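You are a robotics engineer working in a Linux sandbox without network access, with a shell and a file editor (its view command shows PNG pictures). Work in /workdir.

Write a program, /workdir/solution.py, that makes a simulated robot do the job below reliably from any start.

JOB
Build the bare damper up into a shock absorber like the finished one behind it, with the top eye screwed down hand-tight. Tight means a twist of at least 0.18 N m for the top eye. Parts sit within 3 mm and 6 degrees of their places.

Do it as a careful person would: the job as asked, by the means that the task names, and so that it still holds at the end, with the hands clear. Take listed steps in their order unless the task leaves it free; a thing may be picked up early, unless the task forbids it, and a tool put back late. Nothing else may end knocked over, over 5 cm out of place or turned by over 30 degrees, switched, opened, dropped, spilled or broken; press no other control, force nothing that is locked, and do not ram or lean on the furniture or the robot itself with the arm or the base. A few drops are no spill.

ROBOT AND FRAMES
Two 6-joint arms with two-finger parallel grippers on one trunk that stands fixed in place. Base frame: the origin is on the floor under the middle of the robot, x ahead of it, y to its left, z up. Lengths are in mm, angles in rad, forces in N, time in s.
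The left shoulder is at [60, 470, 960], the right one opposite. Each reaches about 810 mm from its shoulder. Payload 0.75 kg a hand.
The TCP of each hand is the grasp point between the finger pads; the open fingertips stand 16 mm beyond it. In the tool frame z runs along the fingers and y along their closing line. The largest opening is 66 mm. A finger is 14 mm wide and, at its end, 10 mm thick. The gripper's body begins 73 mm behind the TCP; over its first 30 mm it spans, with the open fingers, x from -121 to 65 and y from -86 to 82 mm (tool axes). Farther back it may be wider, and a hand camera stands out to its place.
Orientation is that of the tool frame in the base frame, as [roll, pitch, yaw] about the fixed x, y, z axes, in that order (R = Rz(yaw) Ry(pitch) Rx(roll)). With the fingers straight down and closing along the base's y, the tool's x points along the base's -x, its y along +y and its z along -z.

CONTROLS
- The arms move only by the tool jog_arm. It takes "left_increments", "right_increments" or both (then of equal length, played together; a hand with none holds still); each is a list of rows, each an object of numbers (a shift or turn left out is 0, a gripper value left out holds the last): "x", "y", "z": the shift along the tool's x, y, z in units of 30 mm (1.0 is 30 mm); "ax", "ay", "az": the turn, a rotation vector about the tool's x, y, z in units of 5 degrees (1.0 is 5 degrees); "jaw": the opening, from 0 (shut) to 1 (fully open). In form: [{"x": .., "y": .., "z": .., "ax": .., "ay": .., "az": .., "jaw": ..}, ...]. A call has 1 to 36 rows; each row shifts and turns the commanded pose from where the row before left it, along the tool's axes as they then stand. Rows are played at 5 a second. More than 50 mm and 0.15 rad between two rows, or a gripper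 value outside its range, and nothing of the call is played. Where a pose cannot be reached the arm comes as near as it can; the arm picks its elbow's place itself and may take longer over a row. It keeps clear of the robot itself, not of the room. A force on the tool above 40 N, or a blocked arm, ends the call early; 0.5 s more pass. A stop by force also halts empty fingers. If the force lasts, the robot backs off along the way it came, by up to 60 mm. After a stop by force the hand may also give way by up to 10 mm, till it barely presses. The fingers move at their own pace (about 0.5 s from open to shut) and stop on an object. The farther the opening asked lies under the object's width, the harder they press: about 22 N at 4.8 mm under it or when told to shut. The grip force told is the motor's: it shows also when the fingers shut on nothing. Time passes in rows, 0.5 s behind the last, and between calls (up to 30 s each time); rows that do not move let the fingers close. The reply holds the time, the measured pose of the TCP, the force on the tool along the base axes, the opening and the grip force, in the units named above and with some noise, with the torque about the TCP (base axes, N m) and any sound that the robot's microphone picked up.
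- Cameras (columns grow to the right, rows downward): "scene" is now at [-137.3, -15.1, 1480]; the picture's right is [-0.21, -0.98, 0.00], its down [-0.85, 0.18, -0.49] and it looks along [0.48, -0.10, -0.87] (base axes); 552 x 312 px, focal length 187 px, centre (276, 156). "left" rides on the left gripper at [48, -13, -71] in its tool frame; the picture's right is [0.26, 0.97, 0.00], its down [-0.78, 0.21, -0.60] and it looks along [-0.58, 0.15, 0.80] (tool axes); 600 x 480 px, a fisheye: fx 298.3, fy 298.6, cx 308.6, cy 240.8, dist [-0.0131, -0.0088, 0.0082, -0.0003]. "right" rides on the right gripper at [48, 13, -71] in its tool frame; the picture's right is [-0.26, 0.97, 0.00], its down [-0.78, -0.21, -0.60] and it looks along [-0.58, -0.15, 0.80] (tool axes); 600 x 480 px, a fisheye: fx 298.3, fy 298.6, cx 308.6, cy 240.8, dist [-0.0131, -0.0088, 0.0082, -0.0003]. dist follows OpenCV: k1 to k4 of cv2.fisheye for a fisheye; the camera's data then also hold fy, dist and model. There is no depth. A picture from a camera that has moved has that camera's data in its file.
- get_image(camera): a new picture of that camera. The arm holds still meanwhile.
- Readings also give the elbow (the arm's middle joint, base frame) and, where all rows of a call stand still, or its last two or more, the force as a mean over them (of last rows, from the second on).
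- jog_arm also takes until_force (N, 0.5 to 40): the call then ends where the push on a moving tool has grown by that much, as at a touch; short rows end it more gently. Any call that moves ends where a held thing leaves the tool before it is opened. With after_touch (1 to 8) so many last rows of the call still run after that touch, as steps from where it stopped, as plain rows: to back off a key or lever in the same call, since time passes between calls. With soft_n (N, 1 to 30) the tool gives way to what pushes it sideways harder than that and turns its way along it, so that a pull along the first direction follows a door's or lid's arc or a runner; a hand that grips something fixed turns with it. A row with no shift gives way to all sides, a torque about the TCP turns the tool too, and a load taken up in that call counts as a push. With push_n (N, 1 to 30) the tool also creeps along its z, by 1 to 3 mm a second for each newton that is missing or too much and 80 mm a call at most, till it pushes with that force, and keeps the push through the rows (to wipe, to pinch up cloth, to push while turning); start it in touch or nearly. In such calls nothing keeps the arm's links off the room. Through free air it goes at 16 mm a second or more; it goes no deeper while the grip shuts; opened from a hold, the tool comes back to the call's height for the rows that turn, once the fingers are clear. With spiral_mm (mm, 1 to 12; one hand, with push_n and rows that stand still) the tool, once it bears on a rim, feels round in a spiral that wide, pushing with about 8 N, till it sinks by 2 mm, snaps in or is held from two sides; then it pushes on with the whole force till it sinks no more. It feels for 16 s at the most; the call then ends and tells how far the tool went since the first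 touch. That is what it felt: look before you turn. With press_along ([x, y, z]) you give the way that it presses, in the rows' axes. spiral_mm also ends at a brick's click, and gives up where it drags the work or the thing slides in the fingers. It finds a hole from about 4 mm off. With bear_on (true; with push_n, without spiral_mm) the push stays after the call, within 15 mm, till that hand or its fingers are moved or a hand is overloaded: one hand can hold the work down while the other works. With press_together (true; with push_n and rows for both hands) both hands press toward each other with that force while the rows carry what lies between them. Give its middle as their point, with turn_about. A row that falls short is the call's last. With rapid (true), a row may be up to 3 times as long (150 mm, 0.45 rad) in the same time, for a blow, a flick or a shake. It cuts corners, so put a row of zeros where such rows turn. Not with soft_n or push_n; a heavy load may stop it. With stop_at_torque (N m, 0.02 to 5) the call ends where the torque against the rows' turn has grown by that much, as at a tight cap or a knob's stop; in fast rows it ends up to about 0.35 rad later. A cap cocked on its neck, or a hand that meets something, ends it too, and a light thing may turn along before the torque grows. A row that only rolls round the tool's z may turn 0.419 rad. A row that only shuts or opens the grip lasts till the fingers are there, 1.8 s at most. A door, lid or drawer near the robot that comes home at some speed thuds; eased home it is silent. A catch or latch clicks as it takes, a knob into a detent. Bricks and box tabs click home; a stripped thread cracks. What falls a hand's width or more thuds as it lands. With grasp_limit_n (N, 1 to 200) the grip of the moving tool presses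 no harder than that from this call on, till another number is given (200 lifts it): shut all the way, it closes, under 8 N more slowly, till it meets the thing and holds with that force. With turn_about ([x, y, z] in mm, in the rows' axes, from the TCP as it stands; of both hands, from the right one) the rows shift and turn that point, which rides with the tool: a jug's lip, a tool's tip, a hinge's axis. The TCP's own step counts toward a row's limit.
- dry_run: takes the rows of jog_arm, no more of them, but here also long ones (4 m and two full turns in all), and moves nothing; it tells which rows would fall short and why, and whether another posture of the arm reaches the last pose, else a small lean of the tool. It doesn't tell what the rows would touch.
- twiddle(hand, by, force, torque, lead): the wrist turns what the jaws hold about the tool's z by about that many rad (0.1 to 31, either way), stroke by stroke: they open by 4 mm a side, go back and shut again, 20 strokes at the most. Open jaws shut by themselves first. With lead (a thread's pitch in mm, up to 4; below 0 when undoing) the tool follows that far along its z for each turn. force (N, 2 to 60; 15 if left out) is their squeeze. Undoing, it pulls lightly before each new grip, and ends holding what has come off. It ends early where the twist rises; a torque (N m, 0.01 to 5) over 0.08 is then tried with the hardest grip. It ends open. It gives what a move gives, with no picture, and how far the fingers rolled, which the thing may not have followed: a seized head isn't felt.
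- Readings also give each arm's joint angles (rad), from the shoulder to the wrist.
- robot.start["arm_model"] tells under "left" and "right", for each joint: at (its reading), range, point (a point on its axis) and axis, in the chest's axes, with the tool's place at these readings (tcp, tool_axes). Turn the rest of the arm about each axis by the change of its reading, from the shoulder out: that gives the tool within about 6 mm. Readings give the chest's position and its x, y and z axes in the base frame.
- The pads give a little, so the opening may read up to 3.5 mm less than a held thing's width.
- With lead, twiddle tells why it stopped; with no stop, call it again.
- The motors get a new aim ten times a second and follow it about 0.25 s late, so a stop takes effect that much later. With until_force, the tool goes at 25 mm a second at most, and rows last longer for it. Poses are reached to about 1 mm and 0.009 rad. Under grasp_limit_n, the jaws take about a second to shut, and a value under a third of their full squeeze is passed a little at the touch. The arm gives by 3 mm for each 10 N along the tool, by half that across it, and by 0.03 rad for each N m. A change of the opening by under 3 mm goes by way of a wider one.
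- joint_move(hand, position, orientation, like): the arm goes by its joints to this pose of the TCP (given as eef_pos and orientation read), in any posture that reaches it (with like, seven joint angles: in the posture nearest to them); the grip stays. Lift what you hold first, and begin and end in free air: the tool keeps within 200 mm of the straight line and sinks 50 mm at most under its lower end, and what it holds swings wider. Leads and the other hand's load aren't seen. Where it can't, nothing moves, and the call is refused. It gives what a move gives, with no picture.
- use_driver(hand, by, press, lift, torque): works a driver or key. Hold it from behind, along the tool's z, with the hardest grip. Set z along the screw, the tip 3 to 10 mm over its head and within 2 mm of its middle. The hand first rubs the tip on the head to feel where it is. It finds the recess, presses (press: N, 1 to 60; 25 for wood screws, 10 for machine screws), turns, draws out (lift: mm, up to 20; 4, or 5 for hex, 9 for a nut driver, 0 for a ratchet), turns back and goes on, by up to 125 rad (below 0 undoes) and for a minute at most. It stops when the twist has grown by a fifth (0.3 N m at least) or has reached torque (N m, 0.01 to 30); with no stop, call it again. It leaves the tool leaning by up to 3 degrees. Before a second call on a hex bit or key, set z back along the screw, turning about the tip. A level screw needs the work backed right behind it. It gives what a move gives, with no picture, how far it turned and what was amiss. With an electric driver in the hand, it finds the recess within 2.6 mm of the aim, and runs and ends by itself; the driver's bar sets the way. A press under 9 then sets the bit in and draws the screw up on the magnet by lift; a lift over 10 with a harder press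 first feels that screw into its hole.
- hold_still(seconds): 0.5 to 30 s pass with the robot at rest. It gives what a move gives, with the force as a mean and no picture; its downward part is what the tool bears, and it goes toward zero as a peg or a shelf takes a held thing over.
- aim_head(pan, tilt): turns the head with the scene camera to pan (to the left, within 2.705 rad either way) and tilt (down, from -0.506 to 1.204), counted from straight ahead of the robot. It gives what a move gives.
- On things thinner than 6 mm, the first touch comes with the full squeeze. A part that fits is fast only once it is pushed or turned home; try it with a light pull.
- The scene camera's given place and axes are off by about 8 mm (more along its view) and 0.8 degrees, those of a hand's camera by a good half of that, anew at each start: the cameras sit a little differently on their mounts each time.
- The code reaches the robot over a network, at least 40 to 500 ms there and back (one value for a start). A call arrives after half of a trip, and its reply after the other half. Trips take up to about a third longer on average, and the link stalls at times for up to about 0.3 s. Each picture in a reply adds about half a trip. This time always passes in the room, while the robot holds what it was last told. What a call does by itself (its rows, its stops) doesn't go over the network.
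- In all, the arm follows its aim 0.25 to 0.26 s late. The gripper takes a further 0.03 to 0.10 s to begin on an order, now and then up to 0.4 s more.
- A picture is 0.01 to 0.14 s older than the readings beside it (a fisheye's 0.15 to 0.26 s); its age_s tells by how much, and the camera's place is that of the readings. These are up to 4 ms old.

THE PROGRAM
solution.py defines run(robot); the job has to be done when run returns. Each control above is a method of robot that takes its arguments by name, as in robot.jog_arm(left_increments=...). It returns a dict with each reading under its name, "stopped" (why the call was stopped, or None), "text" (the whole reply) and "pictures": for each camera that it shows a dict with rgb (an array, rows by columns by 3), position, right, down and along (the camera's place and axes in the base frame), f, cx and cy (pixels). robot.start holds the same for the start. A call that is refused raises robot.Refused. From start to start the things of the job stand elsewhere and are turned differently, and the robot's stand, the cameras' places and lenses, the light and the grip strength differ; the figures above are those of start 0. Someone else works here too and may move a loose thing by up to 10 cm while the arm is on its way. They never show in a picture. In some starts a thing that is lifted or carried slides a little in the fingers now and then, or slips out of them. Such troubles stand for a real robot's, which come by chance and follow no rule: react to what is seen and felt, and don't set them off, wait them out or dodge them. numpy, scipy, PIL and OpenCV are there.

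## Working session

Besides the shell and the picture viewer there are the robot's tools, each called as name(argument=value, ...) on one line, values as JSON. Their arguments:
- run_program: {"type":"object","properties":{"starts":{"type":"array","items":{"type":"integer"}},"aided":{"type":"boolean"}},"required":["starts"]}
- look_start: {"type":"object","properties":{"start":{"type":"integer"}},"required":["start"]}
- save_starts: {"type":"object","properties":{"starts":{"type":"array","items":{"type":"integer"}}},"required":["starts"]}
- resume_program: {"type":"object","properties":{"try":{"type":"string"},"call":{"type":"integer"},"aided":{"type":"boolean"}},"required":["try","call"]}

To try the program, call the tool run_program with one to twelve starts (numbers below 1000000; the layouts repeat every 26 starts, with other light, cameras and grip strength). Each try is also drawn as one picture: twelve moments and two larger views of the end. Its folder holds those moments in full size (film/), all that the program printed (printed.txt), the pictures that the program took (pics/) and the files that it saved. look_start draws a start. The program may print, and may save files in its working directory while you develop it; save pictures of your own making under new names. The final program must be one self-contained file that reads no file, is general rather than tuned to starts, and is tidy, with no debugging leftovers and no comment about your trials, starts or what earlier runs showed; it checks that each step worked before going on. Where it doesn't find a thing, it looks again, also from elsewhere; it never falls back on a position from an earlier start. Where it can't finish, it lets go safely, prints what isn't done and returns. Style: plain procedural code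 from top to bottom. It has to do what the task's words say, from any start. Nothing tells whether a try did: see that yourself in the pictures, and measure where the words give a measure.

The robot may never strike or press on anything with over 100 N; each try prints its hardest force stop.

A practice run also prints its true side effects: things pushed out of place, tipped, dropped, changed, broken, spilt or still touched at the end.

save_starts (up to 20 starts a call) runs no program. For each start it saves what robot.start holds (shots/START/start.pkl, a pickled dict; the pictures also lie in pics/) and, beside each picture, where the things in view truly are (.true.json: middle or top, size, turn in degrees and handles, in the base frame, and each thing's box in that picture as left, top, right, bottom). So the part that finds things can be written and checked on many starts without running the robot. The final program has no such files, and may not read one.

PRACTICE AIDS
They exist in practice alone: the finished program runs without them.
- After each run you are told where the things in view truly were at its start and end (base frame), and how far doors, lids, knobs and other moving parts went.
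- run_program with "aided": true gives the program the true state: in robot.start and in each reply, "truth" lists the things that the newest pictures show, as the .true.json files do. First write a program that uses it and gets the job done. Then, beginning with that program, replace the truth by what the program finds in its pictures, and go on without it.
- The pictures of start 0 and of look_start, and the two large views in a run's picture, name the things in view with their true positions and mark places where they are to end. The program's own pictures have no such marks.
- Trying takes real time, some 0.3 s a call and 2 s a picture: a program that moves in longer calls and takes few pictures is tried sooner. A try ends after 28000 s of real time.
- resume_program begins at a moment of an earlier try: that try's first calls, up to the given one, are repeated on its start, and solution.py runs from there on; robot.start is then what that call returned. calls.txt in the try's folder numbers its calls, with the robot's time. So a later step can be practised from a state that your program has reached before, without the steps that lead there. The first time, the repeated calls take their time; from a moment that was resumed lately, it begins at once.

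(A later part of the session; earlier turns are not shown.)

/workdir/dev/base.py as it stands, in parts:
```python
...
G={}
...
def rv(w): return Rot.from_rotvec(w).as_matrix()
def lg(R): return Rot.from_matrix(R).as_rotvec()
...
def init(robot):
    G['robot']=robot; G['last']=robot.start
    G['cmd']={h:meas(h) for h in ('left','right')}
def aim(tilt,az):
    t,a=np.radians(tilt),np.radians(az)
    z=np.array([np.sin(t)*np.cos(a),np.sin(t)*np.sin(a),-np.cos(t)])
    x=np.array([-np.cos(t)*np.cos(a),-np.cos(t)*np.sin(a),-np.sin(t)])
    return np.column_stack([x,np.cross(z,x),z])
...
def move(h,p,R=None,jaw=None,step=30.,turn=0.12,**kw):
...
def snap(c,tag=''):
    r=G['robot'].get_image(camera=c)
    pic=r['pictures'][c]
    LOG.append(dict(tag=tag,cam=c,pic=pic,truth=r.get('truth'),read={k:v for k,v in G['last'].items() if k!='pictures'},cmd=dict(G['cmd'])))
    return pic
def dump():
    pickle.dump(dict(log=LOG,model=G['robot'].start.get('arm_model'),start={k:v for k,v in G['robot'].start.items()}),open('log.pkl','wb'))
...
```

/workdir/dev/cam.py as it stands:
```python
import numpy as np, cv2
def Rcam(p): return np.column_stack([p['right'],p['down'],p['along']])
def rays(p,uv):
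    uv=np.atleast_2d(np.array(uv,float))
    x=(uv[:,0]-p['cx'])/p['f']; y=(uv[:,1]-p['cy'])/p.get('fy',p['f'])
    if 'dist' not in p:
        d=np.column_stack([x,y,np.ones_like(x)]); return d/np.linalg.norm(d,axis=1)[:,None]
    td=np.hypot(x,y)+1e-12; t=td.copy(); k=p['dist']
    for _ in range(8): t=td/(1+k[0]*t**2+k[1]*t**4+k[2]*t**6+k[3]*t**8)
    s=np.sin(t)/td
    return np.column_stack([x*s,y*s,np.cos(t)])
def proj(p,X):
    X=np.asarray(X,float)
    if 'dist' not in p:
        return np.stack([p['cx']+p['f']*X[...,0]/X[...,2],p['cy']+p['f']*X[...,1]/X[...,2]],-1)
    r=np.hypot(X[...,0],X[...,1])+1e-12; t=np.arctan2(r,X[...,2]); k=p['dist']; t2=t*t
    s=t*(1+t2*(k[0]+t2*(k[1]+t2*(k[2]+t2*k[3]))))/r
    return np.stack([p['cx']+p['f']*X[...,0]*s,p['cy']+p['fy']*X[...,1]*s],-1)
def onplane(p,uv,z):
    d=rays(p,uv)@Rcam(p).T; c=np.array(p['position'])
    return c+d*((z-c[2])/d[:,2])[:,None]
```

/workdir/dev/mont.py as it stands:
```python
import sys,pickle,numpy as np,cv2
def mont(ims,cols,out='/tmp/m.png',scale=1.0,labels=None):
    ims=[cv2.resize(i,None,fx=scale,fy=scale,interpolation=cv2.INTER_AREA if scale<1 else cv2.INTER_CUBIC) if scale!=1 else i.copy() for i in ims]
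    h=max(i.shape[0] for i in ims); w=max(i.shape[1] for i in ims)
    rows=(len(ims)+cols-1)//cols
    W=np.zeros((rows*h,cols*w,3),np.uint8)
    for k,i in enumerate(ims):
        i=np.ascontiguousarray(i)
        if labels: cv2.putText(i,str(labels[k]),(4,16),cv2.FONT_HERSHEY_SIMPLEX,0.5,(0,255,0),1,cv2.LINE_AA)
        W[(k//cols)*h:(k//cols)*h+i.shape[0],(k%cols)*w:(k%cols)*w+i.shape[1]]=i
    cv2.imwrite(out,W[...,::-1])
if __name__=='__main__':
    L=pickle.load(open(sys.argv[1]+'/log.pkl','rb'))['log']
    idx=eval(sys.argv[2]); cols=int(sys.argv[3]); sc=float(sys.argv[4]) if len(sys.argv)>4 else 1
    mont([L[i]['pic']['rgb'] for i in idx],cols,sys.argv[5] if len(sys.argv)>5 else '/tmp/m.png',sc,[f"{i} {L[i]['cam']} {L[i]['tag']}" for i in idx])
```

View /tmp/m1.png

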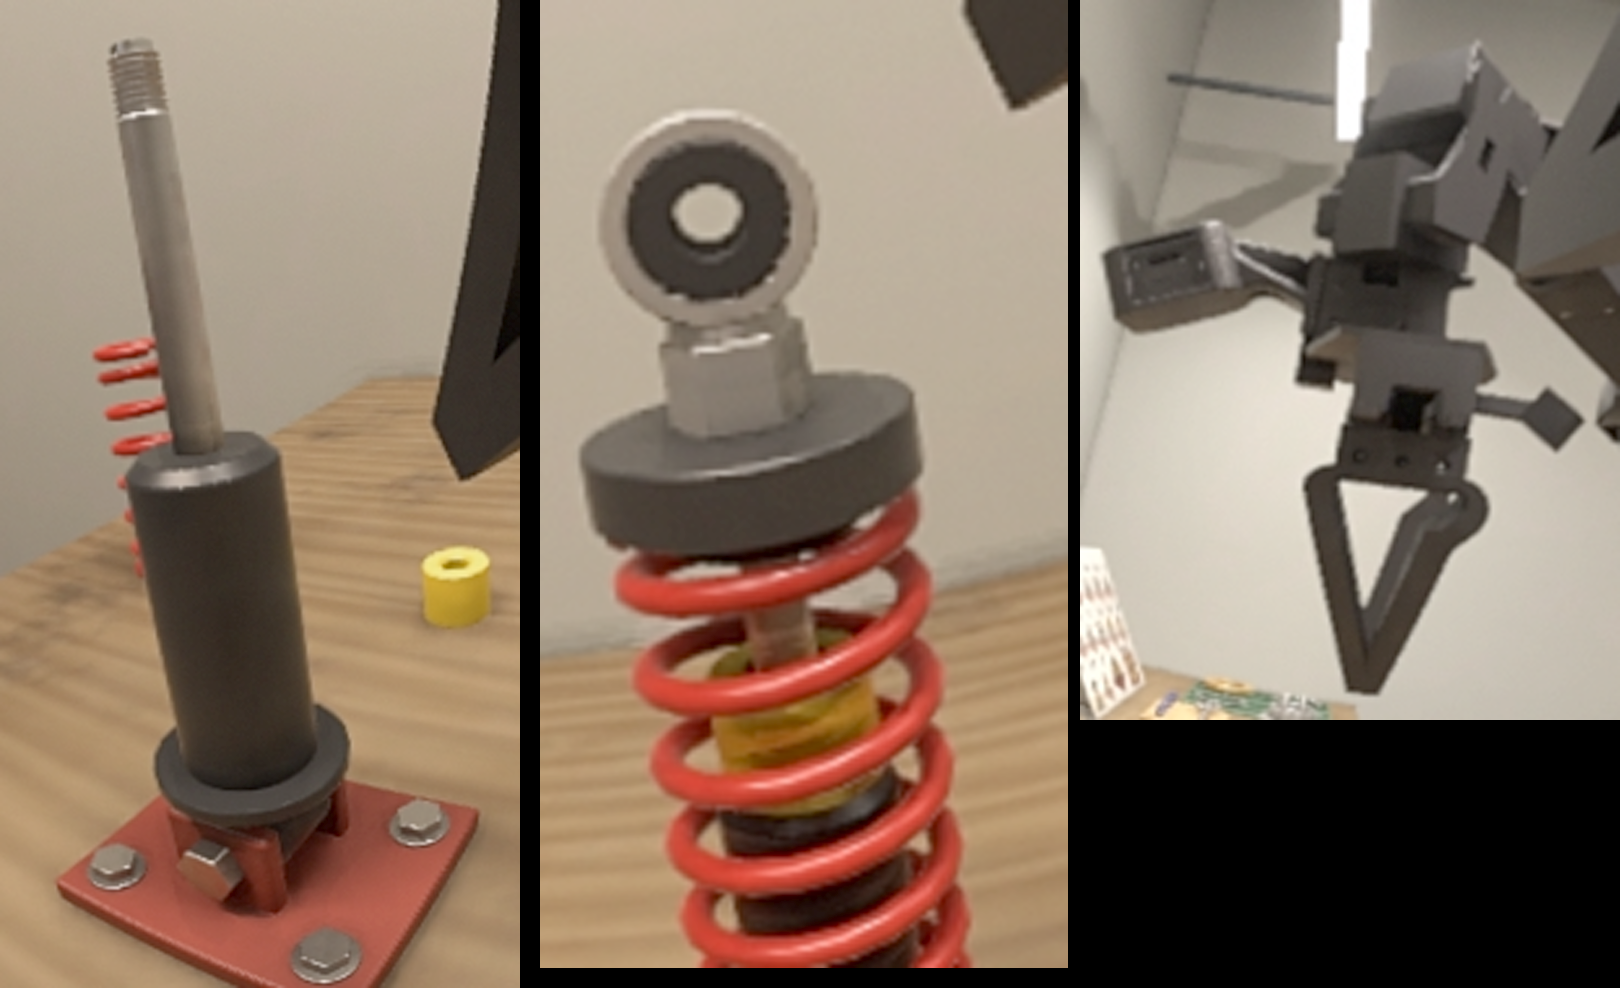

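View /tmp/m2.png

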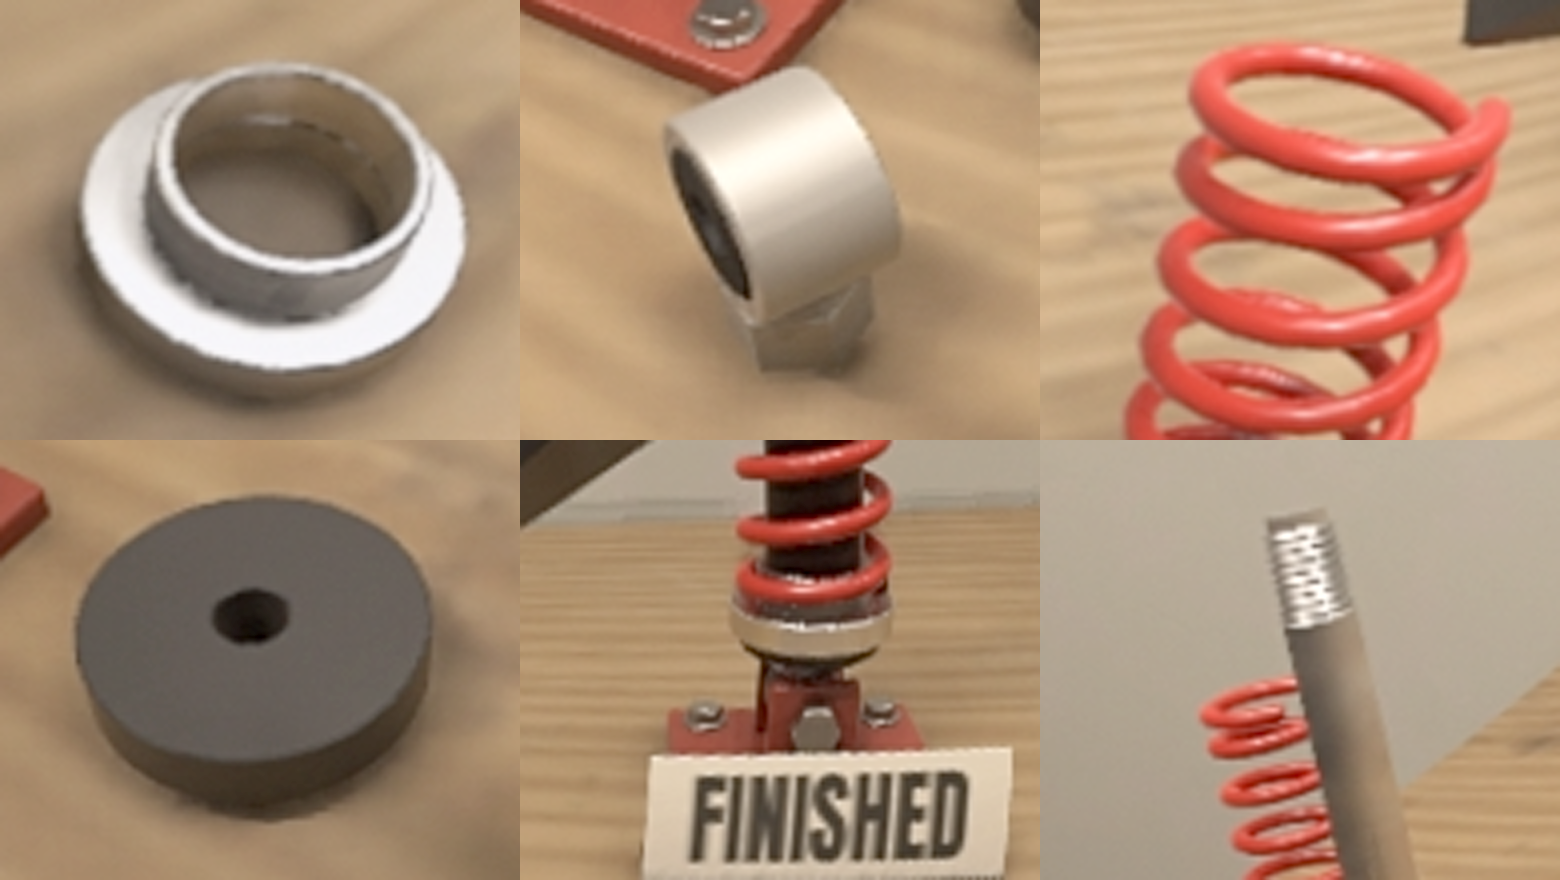

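```bash
cd /workdir
cd dev; python3 -c "
import pickle,cv2,numpy as np
L=pickle.load(open('../runs/005_start1/log.pkl','rb'))['log']
def grid(i,x0,y0,w,h,s):
    a=cv2.resize(L[i]['pic']['rgb'][y0:y0+h,x0:x0+w],None,fx=s,fy=s,interpolation=cv2.INTER_CUBIC)
    a=(255*(a/255.)**0.7).astype(np.uint8)
    for x in range((x0//20+1)*20,x0+w,20):
        X=int((x-x0+.5)*s); cv2.line(a,(X,0),(X,8),(0,255,0),1); cv2.putText(a,str(x),(X-12,22),0,0.4,(0,255,0),1)
    for y in range((y0//20+1)*20,y0+h,20):
        Y=int((y-y0+.5)*s); cv2.line(a,(0,Y),(8,Y),(0,255,0),1); cv2.putText(a,str(y),(10,Y+4),0,0.4,(0,255,0),1)
    return a
cv2.imwrite('/tmp/m1.png',grid(7,180,20,240,350,3)[...,::-1])
"
```

```text
(no output)
```

View /tmp/m1.png

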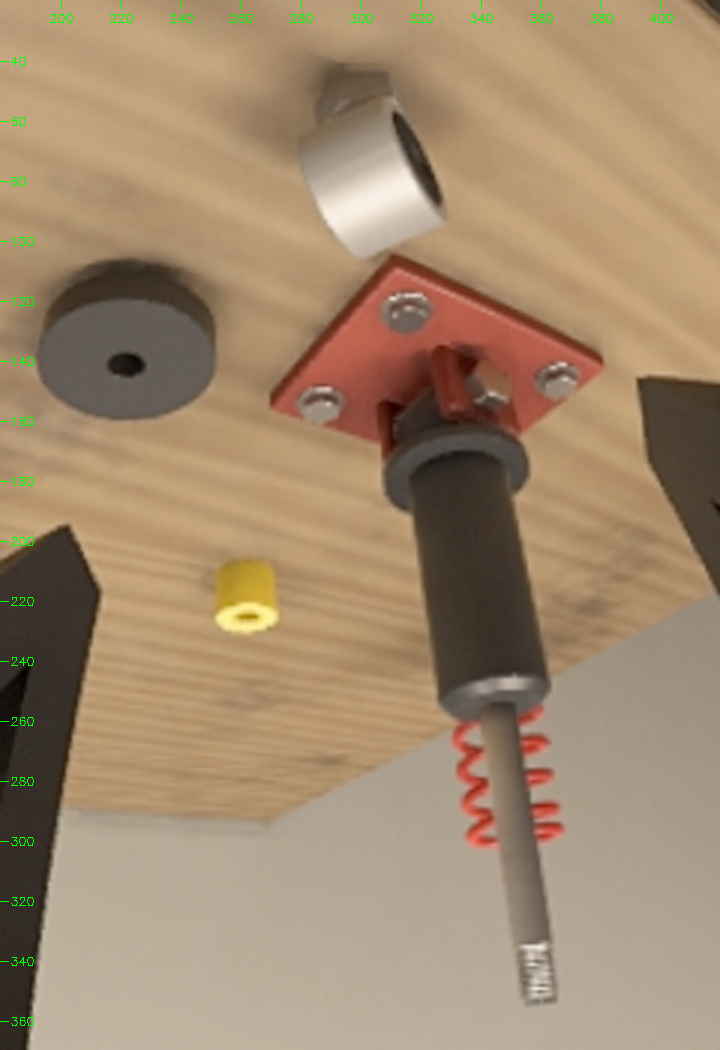

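```bash
cd /workdir/dev; cat > ba0.py <<'EOF'
import pickle,numpy as np
from cam import *
from base import rv,lg
from scipy.optimize import least_squares
np.set_printoptions(precision=2,suppress=True)
L=pickle.load(open('../runs/005_start1/log.pkl','rb'))['log']
obs={0:dict(C=(242,75),S=(299,174),K=(454,61),T=(321,98),P1=(293,40),P2=(359,55),P4=(347,103)),
1:dict(C=(214,26),S=(263,127),K=(458,52),T=(334,163),P3=(261,40),P2=(359,26)),
5:dict(C=(118,55),S=(205,162),K=(474,83),T=(328,362),P3=(196,68),P2=(357,41),B=(303,206)),
6:dict(C=(222,11),S=(255,109),K=(436,50),T=(324,124),P3=(262,30),P2=(351,19)),
7:dict(C=(221,141),S=(261,225),T=(360,353),P1=(311,107),P2=(381,141),P3=(270,156),B=(346,254)),
9:dict(C=(297,100),S=(312,226),P1=(417,68),P2=(479,124),P3=(349,130),K=(543,158))}
ids=list(obs)
def res(x):
    dx,dy,H,B,hx,hy,pz=x[:7]
    P=dict(C=(402,-145,748),S=(525,-44,752),K=(306,112,748),T=(dx,dy,730+H),B=(dx,dy,730+B),P1=(dx-hx,dy-hy,730+pz),P2=(dx-hx,dy+hy,730+pz),P3=(dx+hx,dy-hy,730+pz),P4=(dx+hx,dy+hy,730+pz))
    r=[]
    for k,i in enumerate(ids):
        p=L[i]['pic']; e=x[7+6*k:13+6*k]; R=rv(e[3:])@Rcam(p); c=p['position']+e[:3]
        for n,uv in obs[i].items(): r+=list(proj(p,(np.array(P[n])-c)@R)-uv)
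    return np.array(r)
s=least_squares(res,np.r_[382,-50,200,120,34,42,5,np.zeros(6*len(ids))])
print(s.x[:7],np.sqrt(np.mean(s.fun**2)))
for k,i in enumerate(ids):
    e=s.x[7+6*k:13+6*k]; print(i,e[:3],np.degrees(e[3:]))
pickle.dump({i:s.x[7+6*k:13+6*k] for k,i in enumerate(ids)},open('ba0.pkl','wb'))
EOF
python3 ba0.py
```

```text
[377.5  -47.85 198.56 120.85  33.88  43.1    9.61] 0.8161166583738574
0 [-2.52 14.2   6.83] [-1.91 -2.45 -2.31]
1 [-3.55 15.91 14.61] [-1.76 -2.15  0.28]
5 [-11.05  14.8   13.26] [-1.01 -0.44  2.34]
6 [-6.69 10.7  16.29] [-1.67 -2.67 -0.1 ]
7 [-4.71 12.43 17.14] [-1.2  -0.56  2.27]
9 [0.02 5.05 9.77] [0.03 0.72 2.92]
```

```bash
cd /workdir/dev; cat > edge.py <<'EOF'
import numpy as np, cv2
from cam import *
from base import rv,lg
Z=np.array([0,0,1.])
def cyl(r,z0,z1,x=0.,y=0.,rims=(1,1),side=True): return dict(kind='cyl',m=np.array([x,y,(z0+z1)/2]),A=np.eye(3),r=r,h=(z1-z0)/2,rims=rims,side=side)
def box(hx,hy,z0,z1,x=0.,y=0.,edges=True): return dict(kind='box',m=np.array([x,y,(z0+z1)/2]),A=np.eye(3),h=np.array([hx,hy,(z1-z0)/2]),edges=edges)
def ring(r,z): return dict(kind='ring',m=np.array([0,0,z]),A=np.eye(3),r=r)
def hidden(shape,P,eye):
    hid=np.zeros(len(P),bool)
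    for s in shape:
        if s['kind']=='ring': continue
        o=(P-s['m'])@s['A']; d=(eye-P)@s['A']; d=np.where(np.abs(d)<1e-9,1e-9,d)
        if s['kind']=='box':
            h=s['h']-0.2; a,b=(-h-o)/d,(h-o)/d
            lo,hi=np.minimum(a,b).max(1),np.maximum(a,b).min(1)
        else:
            h=s['h']-0.1; a,b=(-h-o[:,2])/d[:,2],(h-o[:,2])/d[:,2]
            q=(d[:,:2]**2).sum(1); t=-(o[:,:2]*d[:,:2]).sum(1)/q
            w=t*t-((o[:,:2]**2).sum(1)-(s['r']-0.15)**2)/q; rt=np.sqrt(np.maximum(w,0))
            lo=np.maximum(np.minimum(a,b),t-rt); hi=np.where(w>0,np.minimum(np.maximum(a,b),t+rt),-1)
        hid|=(np.maximum(lo,0)<np.minimum(hi,1))
    return hid
def contour(shape,eye,gap=2.5,counts=None):
    P,T,I=[],[],[]; k=[0]
    def num(length):
        n=max(3,int(round(length/gap)))
        if counts is not None:
            if len(counts)<=k[0]: counts.append(n)
            n=counts[k[0]]; k[0]+=1
        return (np.arange(n)+.5)/n
    def add(s,p,t): P.append(s['m']+p@s['A'].T); T.append(np.broadcast_to(t,p.shape)@s['A'].T)
    def circle(s,z):
        a=2*np.pi*num(2*np.pi*s['r']); c,n=np.cos(a),np.sin(a)
        add(s,np.column_stack([s['r']*c,s['r']*n,z+0*a]),np.column_stack([-n,c,0*a]))
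    def line(s,a,b):
        a,b=np.array(a,float),np.array(b,float); l=np.linalg.norm(b-a); add(s,a+num(l)[:,None]*(b-a),(b-a)/l)
    for s in shape:
        if s['kind']=='ring': circle(s,0.)
        elif s['kind']=='cyl':
            for on,z in zip(s['rims'],(-s['h'],s['h'])):
                if on: circle(s,z)
            e=(eye-s['m'])@s['A']; d=np.hypot(e[0],e[1])
            if s['side'] and d>s['r']*1.05:
                for sg in (-1,1):
                    a=np.arctan2(e[1],e[0])+sg*np.arccos(s['r']/d); x,y=s['r']*np.cos(a),s['r']*np.sin(a)
                    line(s,(x,y,-s['h']),(x,y,s['h']))
        elif s['edges']:
            hx,hy,hz=s['h']; c=[(-hx,-hy),(hx,-hy),(hx,hy),(-hx,hy)]
            for i in range(4):
                for z in (-hz,hz): line(s,(*c[i],z),(*c[i-1],z))
    return np.vstack(P),np.vstack(T)
def prep(pic):
    if 'soft' not in pic: pic['soft']=cv2.GaussianBlur(np.sqrt(pic['rgb'].astype(np.float32)+8)*16,(0,0),0.6)
    return pic['soft']
def sample(img,uv):
    uv=uv.astype(np.float32); sh=uv.shape[:-1]; uv=uv.reshape(sh[0],-1,2)
    return cv2.remap(img,uv[...,0],uv[...,1],cv2.INTER_LINEAR,borderMode=cv2.BORDER_REPLICATE).reshape(sh+img.shape[2:])
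def edges_across(pic,uv,n,reach):
    s=np.arange(-reach-1.5,reach+1.51,0.5); t=np.column_stack([n[:,1],-n[:,0]])
    pts=uv[:,None,None]+s[None,:,None,None]*n[:,None,None]+np.array([-1.,0,1])[None,None,:,None]*t[:,None,None]
    v=sample(prep(pic),pts).mean(2); g=np.linalg.norm(v[:,2:]-v[:,:-2],axis=2)
    a,b,c=g[:,:-2],g[:,1:-1],g[:,2:]; peak=(b>=a)&(b>c)
    at=s[2:-2]+0.25*(a-c)/np.minimum(a-2*b+c,-1e-6)
    return np.where(peak,at,0),np.where(peak,b*b/(b*b+64),0),b
def usable(pic,uv):
    h,w=pic['rgb'].shape[:2]
    ok=(uv[:,0]>3)&(uv[:,0]<w-4)&(uv[:,1]>3)&(uv[:,1]<h-4)
    if 'free' in pic: ok&=sample(pic['free'],uv[:,None])[:,0]>250
    return ok
def match(at,st,d,sig):
    w=st**2*np.exp(-0.5*((at-d[:,None])/sig)**2); tot=w.sum(1)
    return (w*at).sum(1)/(tot+1e-9),tot/(tot+0.15)
def fit(pic,shape,pose,prior,sigs=(6,4,2.5,1.5,1,0.8),gap=2.5):
    """pose(x)->(R,t) object in camera frame; prior: std of x"""
    prior=np.array(prior,float); x=np.zeros(len(prior))
    for sig in sigs:
        R,t=pose(x); eye=-R.T@t
        P,T=contour(shape,eye,gap); v=~hidden(shape,P,eye); P,T=P[v],T[v]
        uv=proj(pic,P@R.T+t); tg=proj(pic,(P+.1*T)@R.T+t)-uv; l=np.linalg.norm(tg,axis=1)
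        v=usable(pic,uv)&(l>0.3*np.median(l)); P,uv,tg=P[v],uv[v],tg[v]/l[v,None]
        if len(P)<8: return x,0.,np.diag(prior**-2),P
        n=np.column_stack([-tg[:,1],tg[:,0]])
        at,st,_=edges_across(pic,uv,n,np.ceil(2.5*sig))
        J=[]
        for k in range(len(x)):
            e=x.copy(); e[k]+=prior[k]*1e-3; R2,t2=pose(e); J.append(((proj(pic,P@R2.T+t2)-uv)*n).sum(1)/(prior[k]*1e-3))
        J=np.array(J).T; dx=np.zeros(len(x))
        for it in range(6):
            y,w=match(at,st,J@dx,sig); w=w/max(sig,1.5)**2
            H=J.T@(J*w[:,None])+np.diag(prior**-2)
            dx=np.linalg.solve(H,J.T@(w*y)-x/prior**2)
        x=x+dx
    y,w=match(at,st,J@dx,sig)
    return x,w.mean(),H,P
def draw(img,pic,shape,R,t,s=1,col=(0,255,0),off=(0,0)):
    eye=-R.T@t; P,T=contour(shape,eye); P=P[~hidden(shape,P,eye)]
    for u in proj(pic,P@R.T+t): cv2.circle(img,(int((u[0]-off[0]+.5)*s*16-8),int((u[1]-off[1]+.5)*s*16-8)),12,col,-1,cv2.LINE_AA,4)
def shift(shape,p,R=np.eye(3)): return [dict(s,m=p+R@s['m'],A=R@s['A']) for s in shape]
DIM=dict(hx=34,hy=43,pz=7,fr=20.5,f0=37,f1=42,br=15,b1=118,tr=12,b2=121,rr=5,H=199,wx=23,wy=32,wr=7,wz=8.5,
  cr=25.5,c0=6,ch=5.6,sr=13,sh=5.6,kr=25.5,k1=8,ko=18,ki=16)
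def damper(d=DIM):
    s=[box(d['hx'],d['hy'],0,d['pz']),box(16,12,7,33,edges=False),cyl(d['fr'],d['f0'],d['f1']),cyl(d['br'],d['f1'],d['b1']),cyl(d['tr'],d['b1'],d['b2'],rims=(0,0),side=False),cyl(d['rr'],d['b2'],d['H'])]
    return s+[cyl(d['wr'],d['pz'],d['wz'],a*d['wx'],b*d['wy'],rims=(0,1),side=False) for a in(-1,1) for b in (-1,1)]
def cap(d=DIM): return [cyl(d['cr'],d['c0'],18),ring(d['ch'],18)]
def stop(d=DIM): return [cyl(d['sr'],0,22),ring(d['sh'],22)]
def collar(d=DIM): return [cyl(d['kr'],0,d['k1']),cyl(d['ko'],d['k1'],18),ring(d['ki'],18)]
EOF
cat > t1.py <<'EOF'
import pickle
from edge import *
from mont import mont
np.set_printoptions(precision=2,suppress=True)
L=pickle.load(open('../runs/005_start1/log.pkl','rb'))['log']; E=pickle.load(open('ba0.pkl','rb'))
shape=shift(damper(),np.array([377.5,-47.8,730]))+shift(cap(),np.array([402,-145,730.]))+shift(stop(),np.array([525,-44,730.]))+shift(collar(),np.array([306,112,730.]))
ims=[]
for i in (5,7,0):
    p=L[i]['pic']; R0=rv(E[i][3:])@Rcam(p); c0=p['position']+E[i][:3]
    def pose(x):
        R=rv(x[3:])@R0; return R.T,-R.T@(c0+x[:3])
    x,sc,H,P=fit(p,shape,pose,[10]*3+[.05]*3)
    print(x,sc)
    o=(170,0); im=cv2.resize(p['rgb'][:380,170:400],None,fx=2.6,fy=2.6,interpolation=cv2.INTER_CUBIC); draw(im,p,shape,*pose(x),2.6,off=o); ims.append(im)
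mont(ims,3)
EOF
python3 t1.py
```

```text
[ 2.17  0.21 -5.54 -0.01 -0.01  0.01] 0.6349626895123106
[-1.02 -0.36  0.3  -0.01 -0.    0.  ] 0.5745579271158199
[-0.3   4.11 -5.05 -0.01 -0.    0.01] 0.7469537923883219
```

View /tmp/m.png

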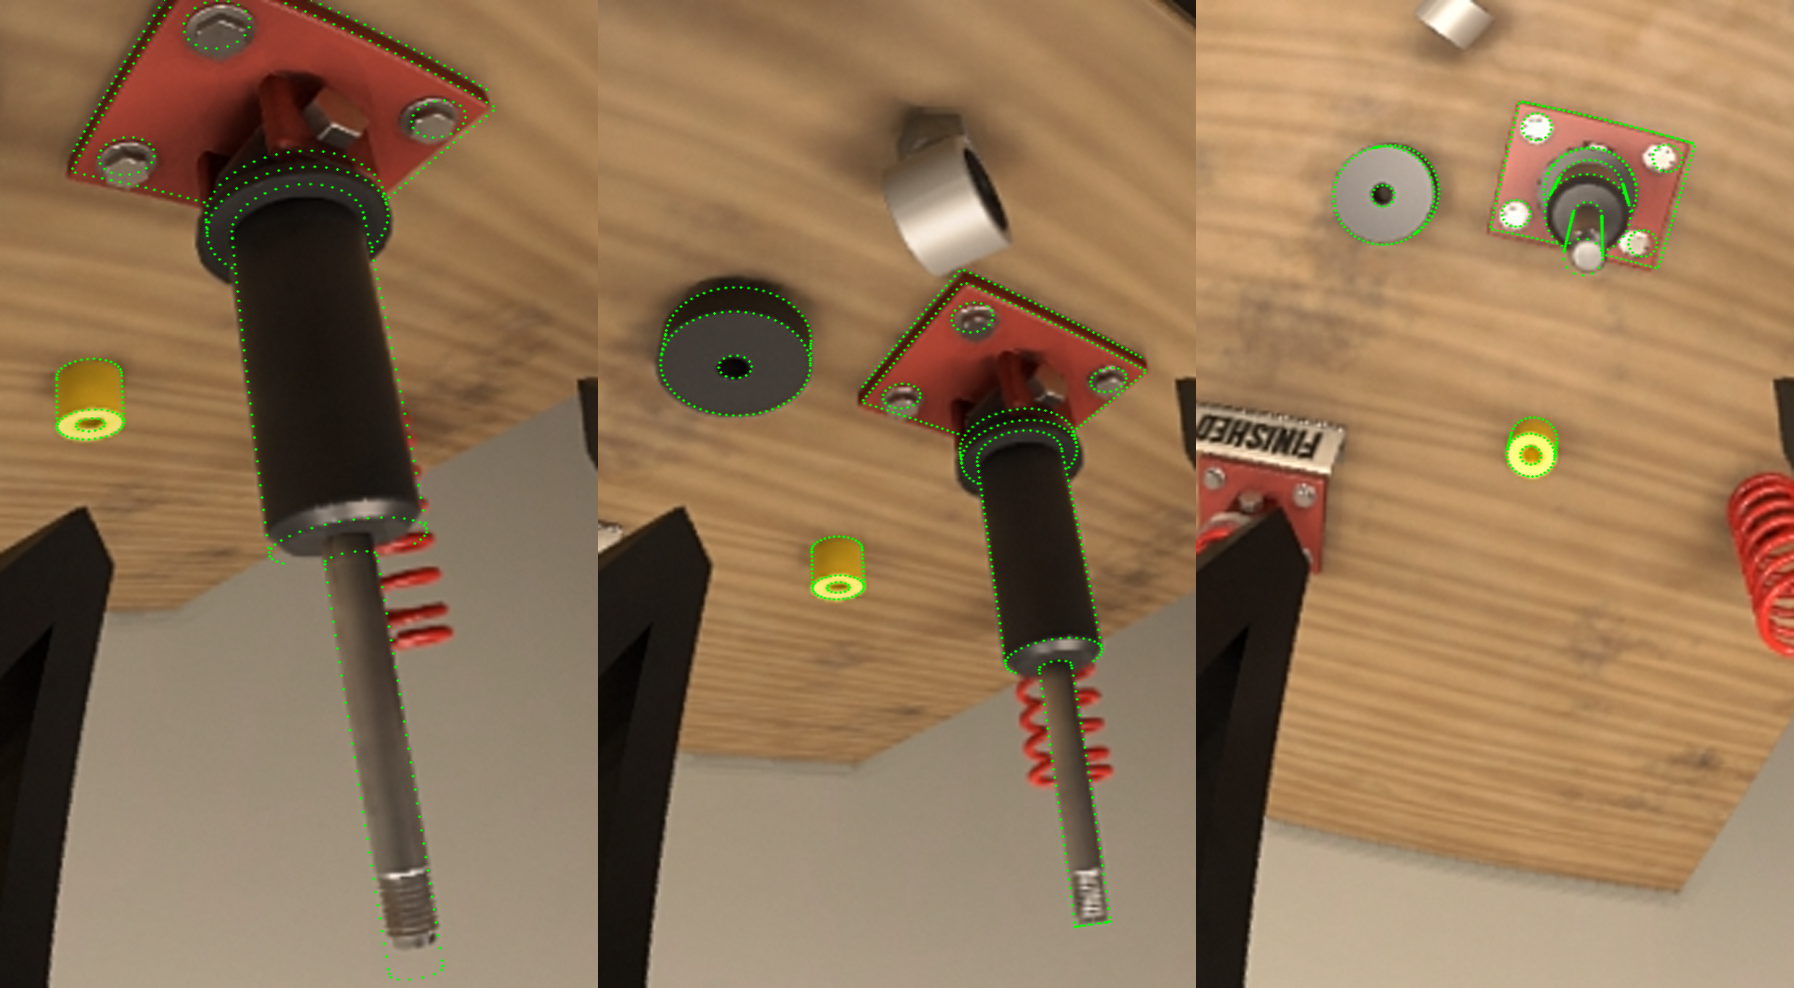

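```bash
cd /workdir/dev; cat > dims.py <<'EOF'
import pickle
from edge import *
from mont import mont
np.set_printoptions(precision=2,suppress=True)
def joint(views,build,g0,gs,sigs,gap=2.5):
    """views: list of dict(pic,R,c); build(g,view)->shape in world"""
    g=np.array(g0,float); ng=len(g); gs=np.array(gs,float)
    for sig in sigs:
        rows=[]
        for k,v in enumerate(views):
            pic=v['pic']; cnt=[]; sh=build(g,v); P,T=contour(sh,v['c'],gap,cnt); ok=~hidden(sh,P,v['c'])
            pr=lambda P,R=v['R'],c=v['c']:proj(pic,(P-c)@R)
            uv=pr(P); tg=pr(P+.1*T)-uv; l=np.linalg.norm(tg,axis=1); ok&=usable(pic,uv)&(l>.3*np.median(l))&(((P-v['c'])@v['R'])[:,2]>0)
            uv,tg=uv[ok],tg[ok]/l[ok,None]; n=np.column_stack([-tg[:,1],tg[:,0]])
            at,st,_=edges_across(pic,uv,n,np.ceil(2.5*sig))
            J=np.zeros((len(uv),ng+6))
            for j in range(ng):
                e=g.copy(); e[j]+=1e-3; P2,_=contour(build(e,v),v['c'],gap,cnt)
                if len(P2)==len(P): J[:,j]=((pr(P2[ok])-uv)*n).sum(1)/1e-3
            for j in range(6):
                e=np.zeros(6); e[j]=1e-4; J[:,ng+j]=((pr(P[ok],rv(e[3:])@v['R'],v['c']+e[:3])-uv)*n).sum(1)/1e-4
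            rows.append((J,at,st,np.r_[np.arange(ng),ng+6*k+np.arange(6)]))
        N=ng+6*len(views); dx=np.zeros(N); pri=np.r_[gs,np.tile([10,10,10,.05,.05,.05],len(views))]**-2.
        for it in range(6):
            H=np.diag(pri); b=np.zeros(N); b[:ng]=-(g-g0)*pri[:ng]; sc=[]
            for J,at,st,ix in rows:
                y,w=match(at,st,J@dx[ix],sig); sc.append(w.mean()); w=w/max(sig,1)**2
                H[np.ix_(ix,ix)]+=J.T@(J*w[:,None]); b[ix]+=J.T@(w*y)
            dx=np.linalg.solve(H,b)
        g+=dx[:ng]
        for k,v in enumerate(views):
            e=dx[ng+6*k:ng+6*k+6]; v['R']=rv(e[3:])@v['R']; v['c']=v['c']+e[:3]
    print(np.array(sc))
    return g,np.sqrt(np.diag(np.linalg.inv(H)))[:ng]
if __name__=='__main__':
    L=pickle.load(open('../runs/005_start1/log.pkl','rb'))['log']; E=pickle.load(open('ba0.pkl','rb'))
    E[8]=E[7];E[4]=E[5];E[2]=E[1]
    free={}
    for c in ('left','right'):
        m=np.max([e['pic']['rgb'].max(2) for e in L[:15] if e['cam']==c],0)>110
        free[c]=cv2.erode(m.astype(np.uint8)*255,np.ones((9,9)))
    views=[]
    for i in E:
        p=L[i]['pic']; p['free']=free['right']; views.append(dict(pic=p,R=rv(E[i][3:])@Rcam(p),c=p['position']+E[i][:3],i=i))
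    D=dict(DIM,dx=377.5,dy=-47.8,f0=41,f1=46,b1=117,b2=120,wz=8,pz=6,yaw=0); keys=list(D)
    def build(g,v):
        d=dict(zip(keys,g))
        return shift(damper(d),np.array([d['dx'],d['dy'],730]),rv([0,0,np.radians(d['yaw'])]))+shift(cap(d),np.array([402,-145,730.]))+shift(stop(d),np.array([525,-44,730.]))+shift(collar(d),np.array([306,112,730.]))
    g,sd=joint(views,build,[D[k] for k in keys],[3]*len(keys),[6,5,4,3,3,2,2,1.5,1.5,1,1,.8,.8])
    print({k:(round(a,2),round(b,2)) for k,a,b in zip(keys,g.tolist(),sd.tolist())})
    ims=[]
    for v in views:
        p=v['pic']; print(v['i'],v['c']-p['position'],np.degrees(lg(v['R']@Rcam(p).T)))
        if v['i'] in (5,8):
            o=(170,0); im=cv2.resize(p['rgb'][:380,170:400],None,fx=2.6,fy=2.6,interpolation=cv2.INTER_CUBIC); draw(im,p,build(g,v),v['R'].T,-v['R'].T@v['c'],2.6,off=o); ims.append(im)
    mont(ims,2)
EOF
python3 dims.py
```

```text
[0.81 0.8  0.79 0.8  0.8  0.79 0.79 0.79 0.29]
{'hx': (34.74, 0.07), 'hy': (41.78, 0.07), 'pz': (6.87, 0.12), 'fr': (21.94, 0.05), 'f0': (43.53, 0.14), 'f1': (43.54, 0.14), 'br': (14.7, 0.04), 'b1': (112.54, 0.13), 'tr': (12.0, 3.0), 'b2': (115.29, 0.19), 'rr': (4.78, 0.03), 'H': (191.75, 0.17), 'wx': (23.08, 0.09), 'wy': (30.06, 0.09), 'wr': (6.8, 0.06), 'wz': (10.46, 0.14), 'cr': (25.25, 0.05), 'c0': (1.83, 0.2), 'ch': (5.2, 0.09), 'sr': (12.69, 0.07), 'sh': (4.55, 0.19), 'kr': (25.24, 0.07), 'k1': (7.41, 0.13), 'ko': (15.45, 0.09), 'ki': (15.46, 0.11), 'dx': (380.05, 0.09), 'dy': (-49.56, 0.09), 'yaw': (0.15, 0.09)}
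0 [-0.08 12.45 -0.29] [-1.83 -2.48 -1.72]
1 [ 0.98 11.12  5.41] [-1.2  -2.06  1.22]
5 [-6.05 11.54  4.44] [-0.59 -1.28  3.4 ]
6 [0.84 8.32 5.63] [-1.44 -2.42  0.98]
7 [-0.59 10.43  5.81] [-0.64 -1.53  2.85]
9 [-1.77  9.3   3.24] [-1.22 -1.39  3.19]
8 [-3.42 12.07  5.06] [-0.52 -1.09  3.07]
4 [-9.1  12.75  5.3 ] [-0.27 -0.82  3.89]
2 [-23.98  -6.62   6.42] [-2.1  -4.6   2.21]
```

View /tmp/m.png

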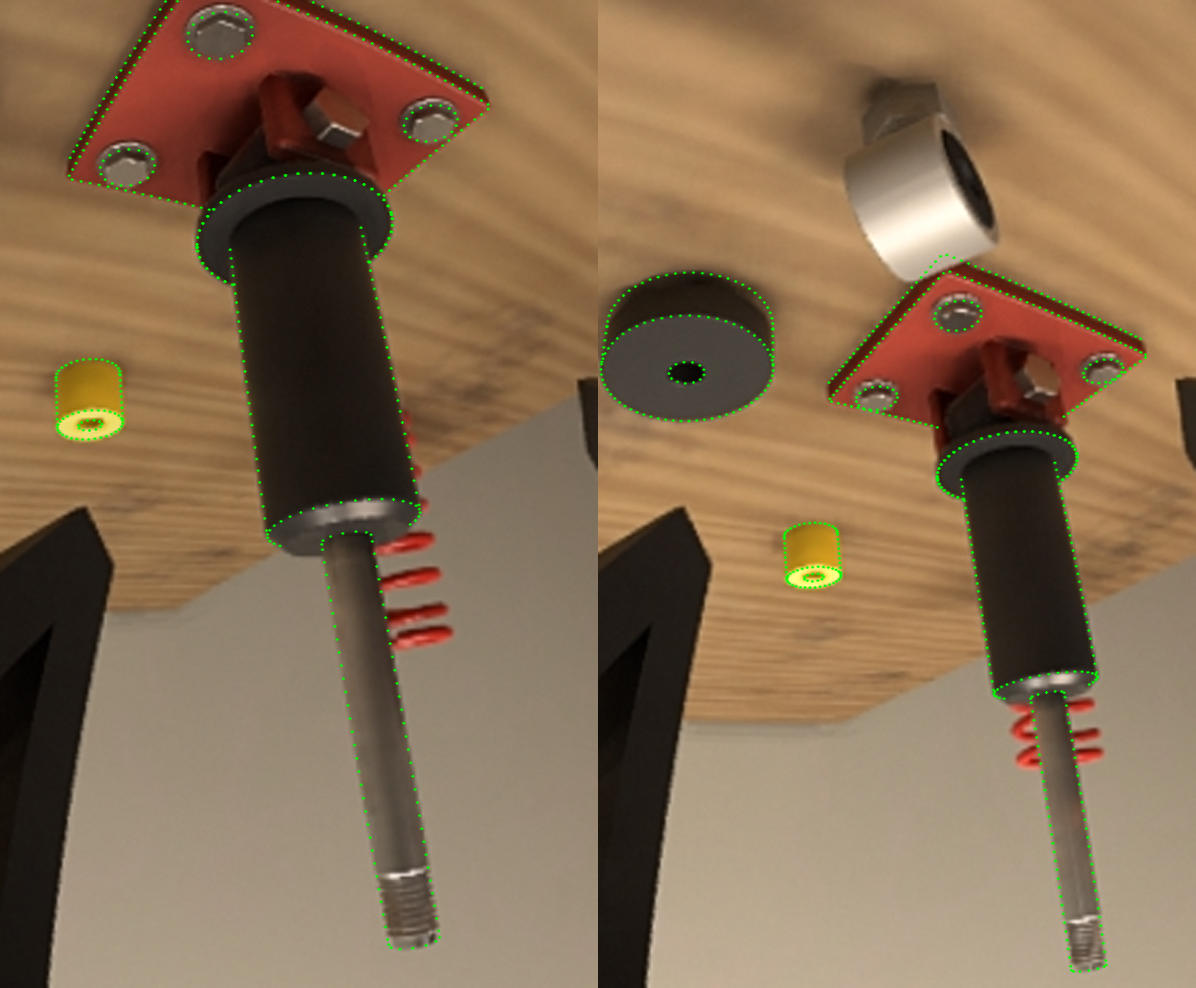

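```bash
cd /workdir
cat dev/base.py > solution.py; cat >> solution.py <<'EOF'
def run(robot):
    init(robot)
    move('left',[330,330,1100],aim(0,-20))
    move('right',[330,-330,1100],aim(0,20))
    robot.aim_head(pan=0.0,tilt=0.9); snap('scene','scene')
    move('left',[480,300,1100],aim(35,-10))
    move('right',[480,-50,1100],aim(35,10))
    for j in (1,0.5,0):
        G['last']=robot.jog_arm(left_increments=[{'jaw':j}]*3,right_increments=[{'jaw':j}]*3)
        snap('left','jaw'); snap('right','jaw')
    dump()
EOF
```

```text
(no output)
```

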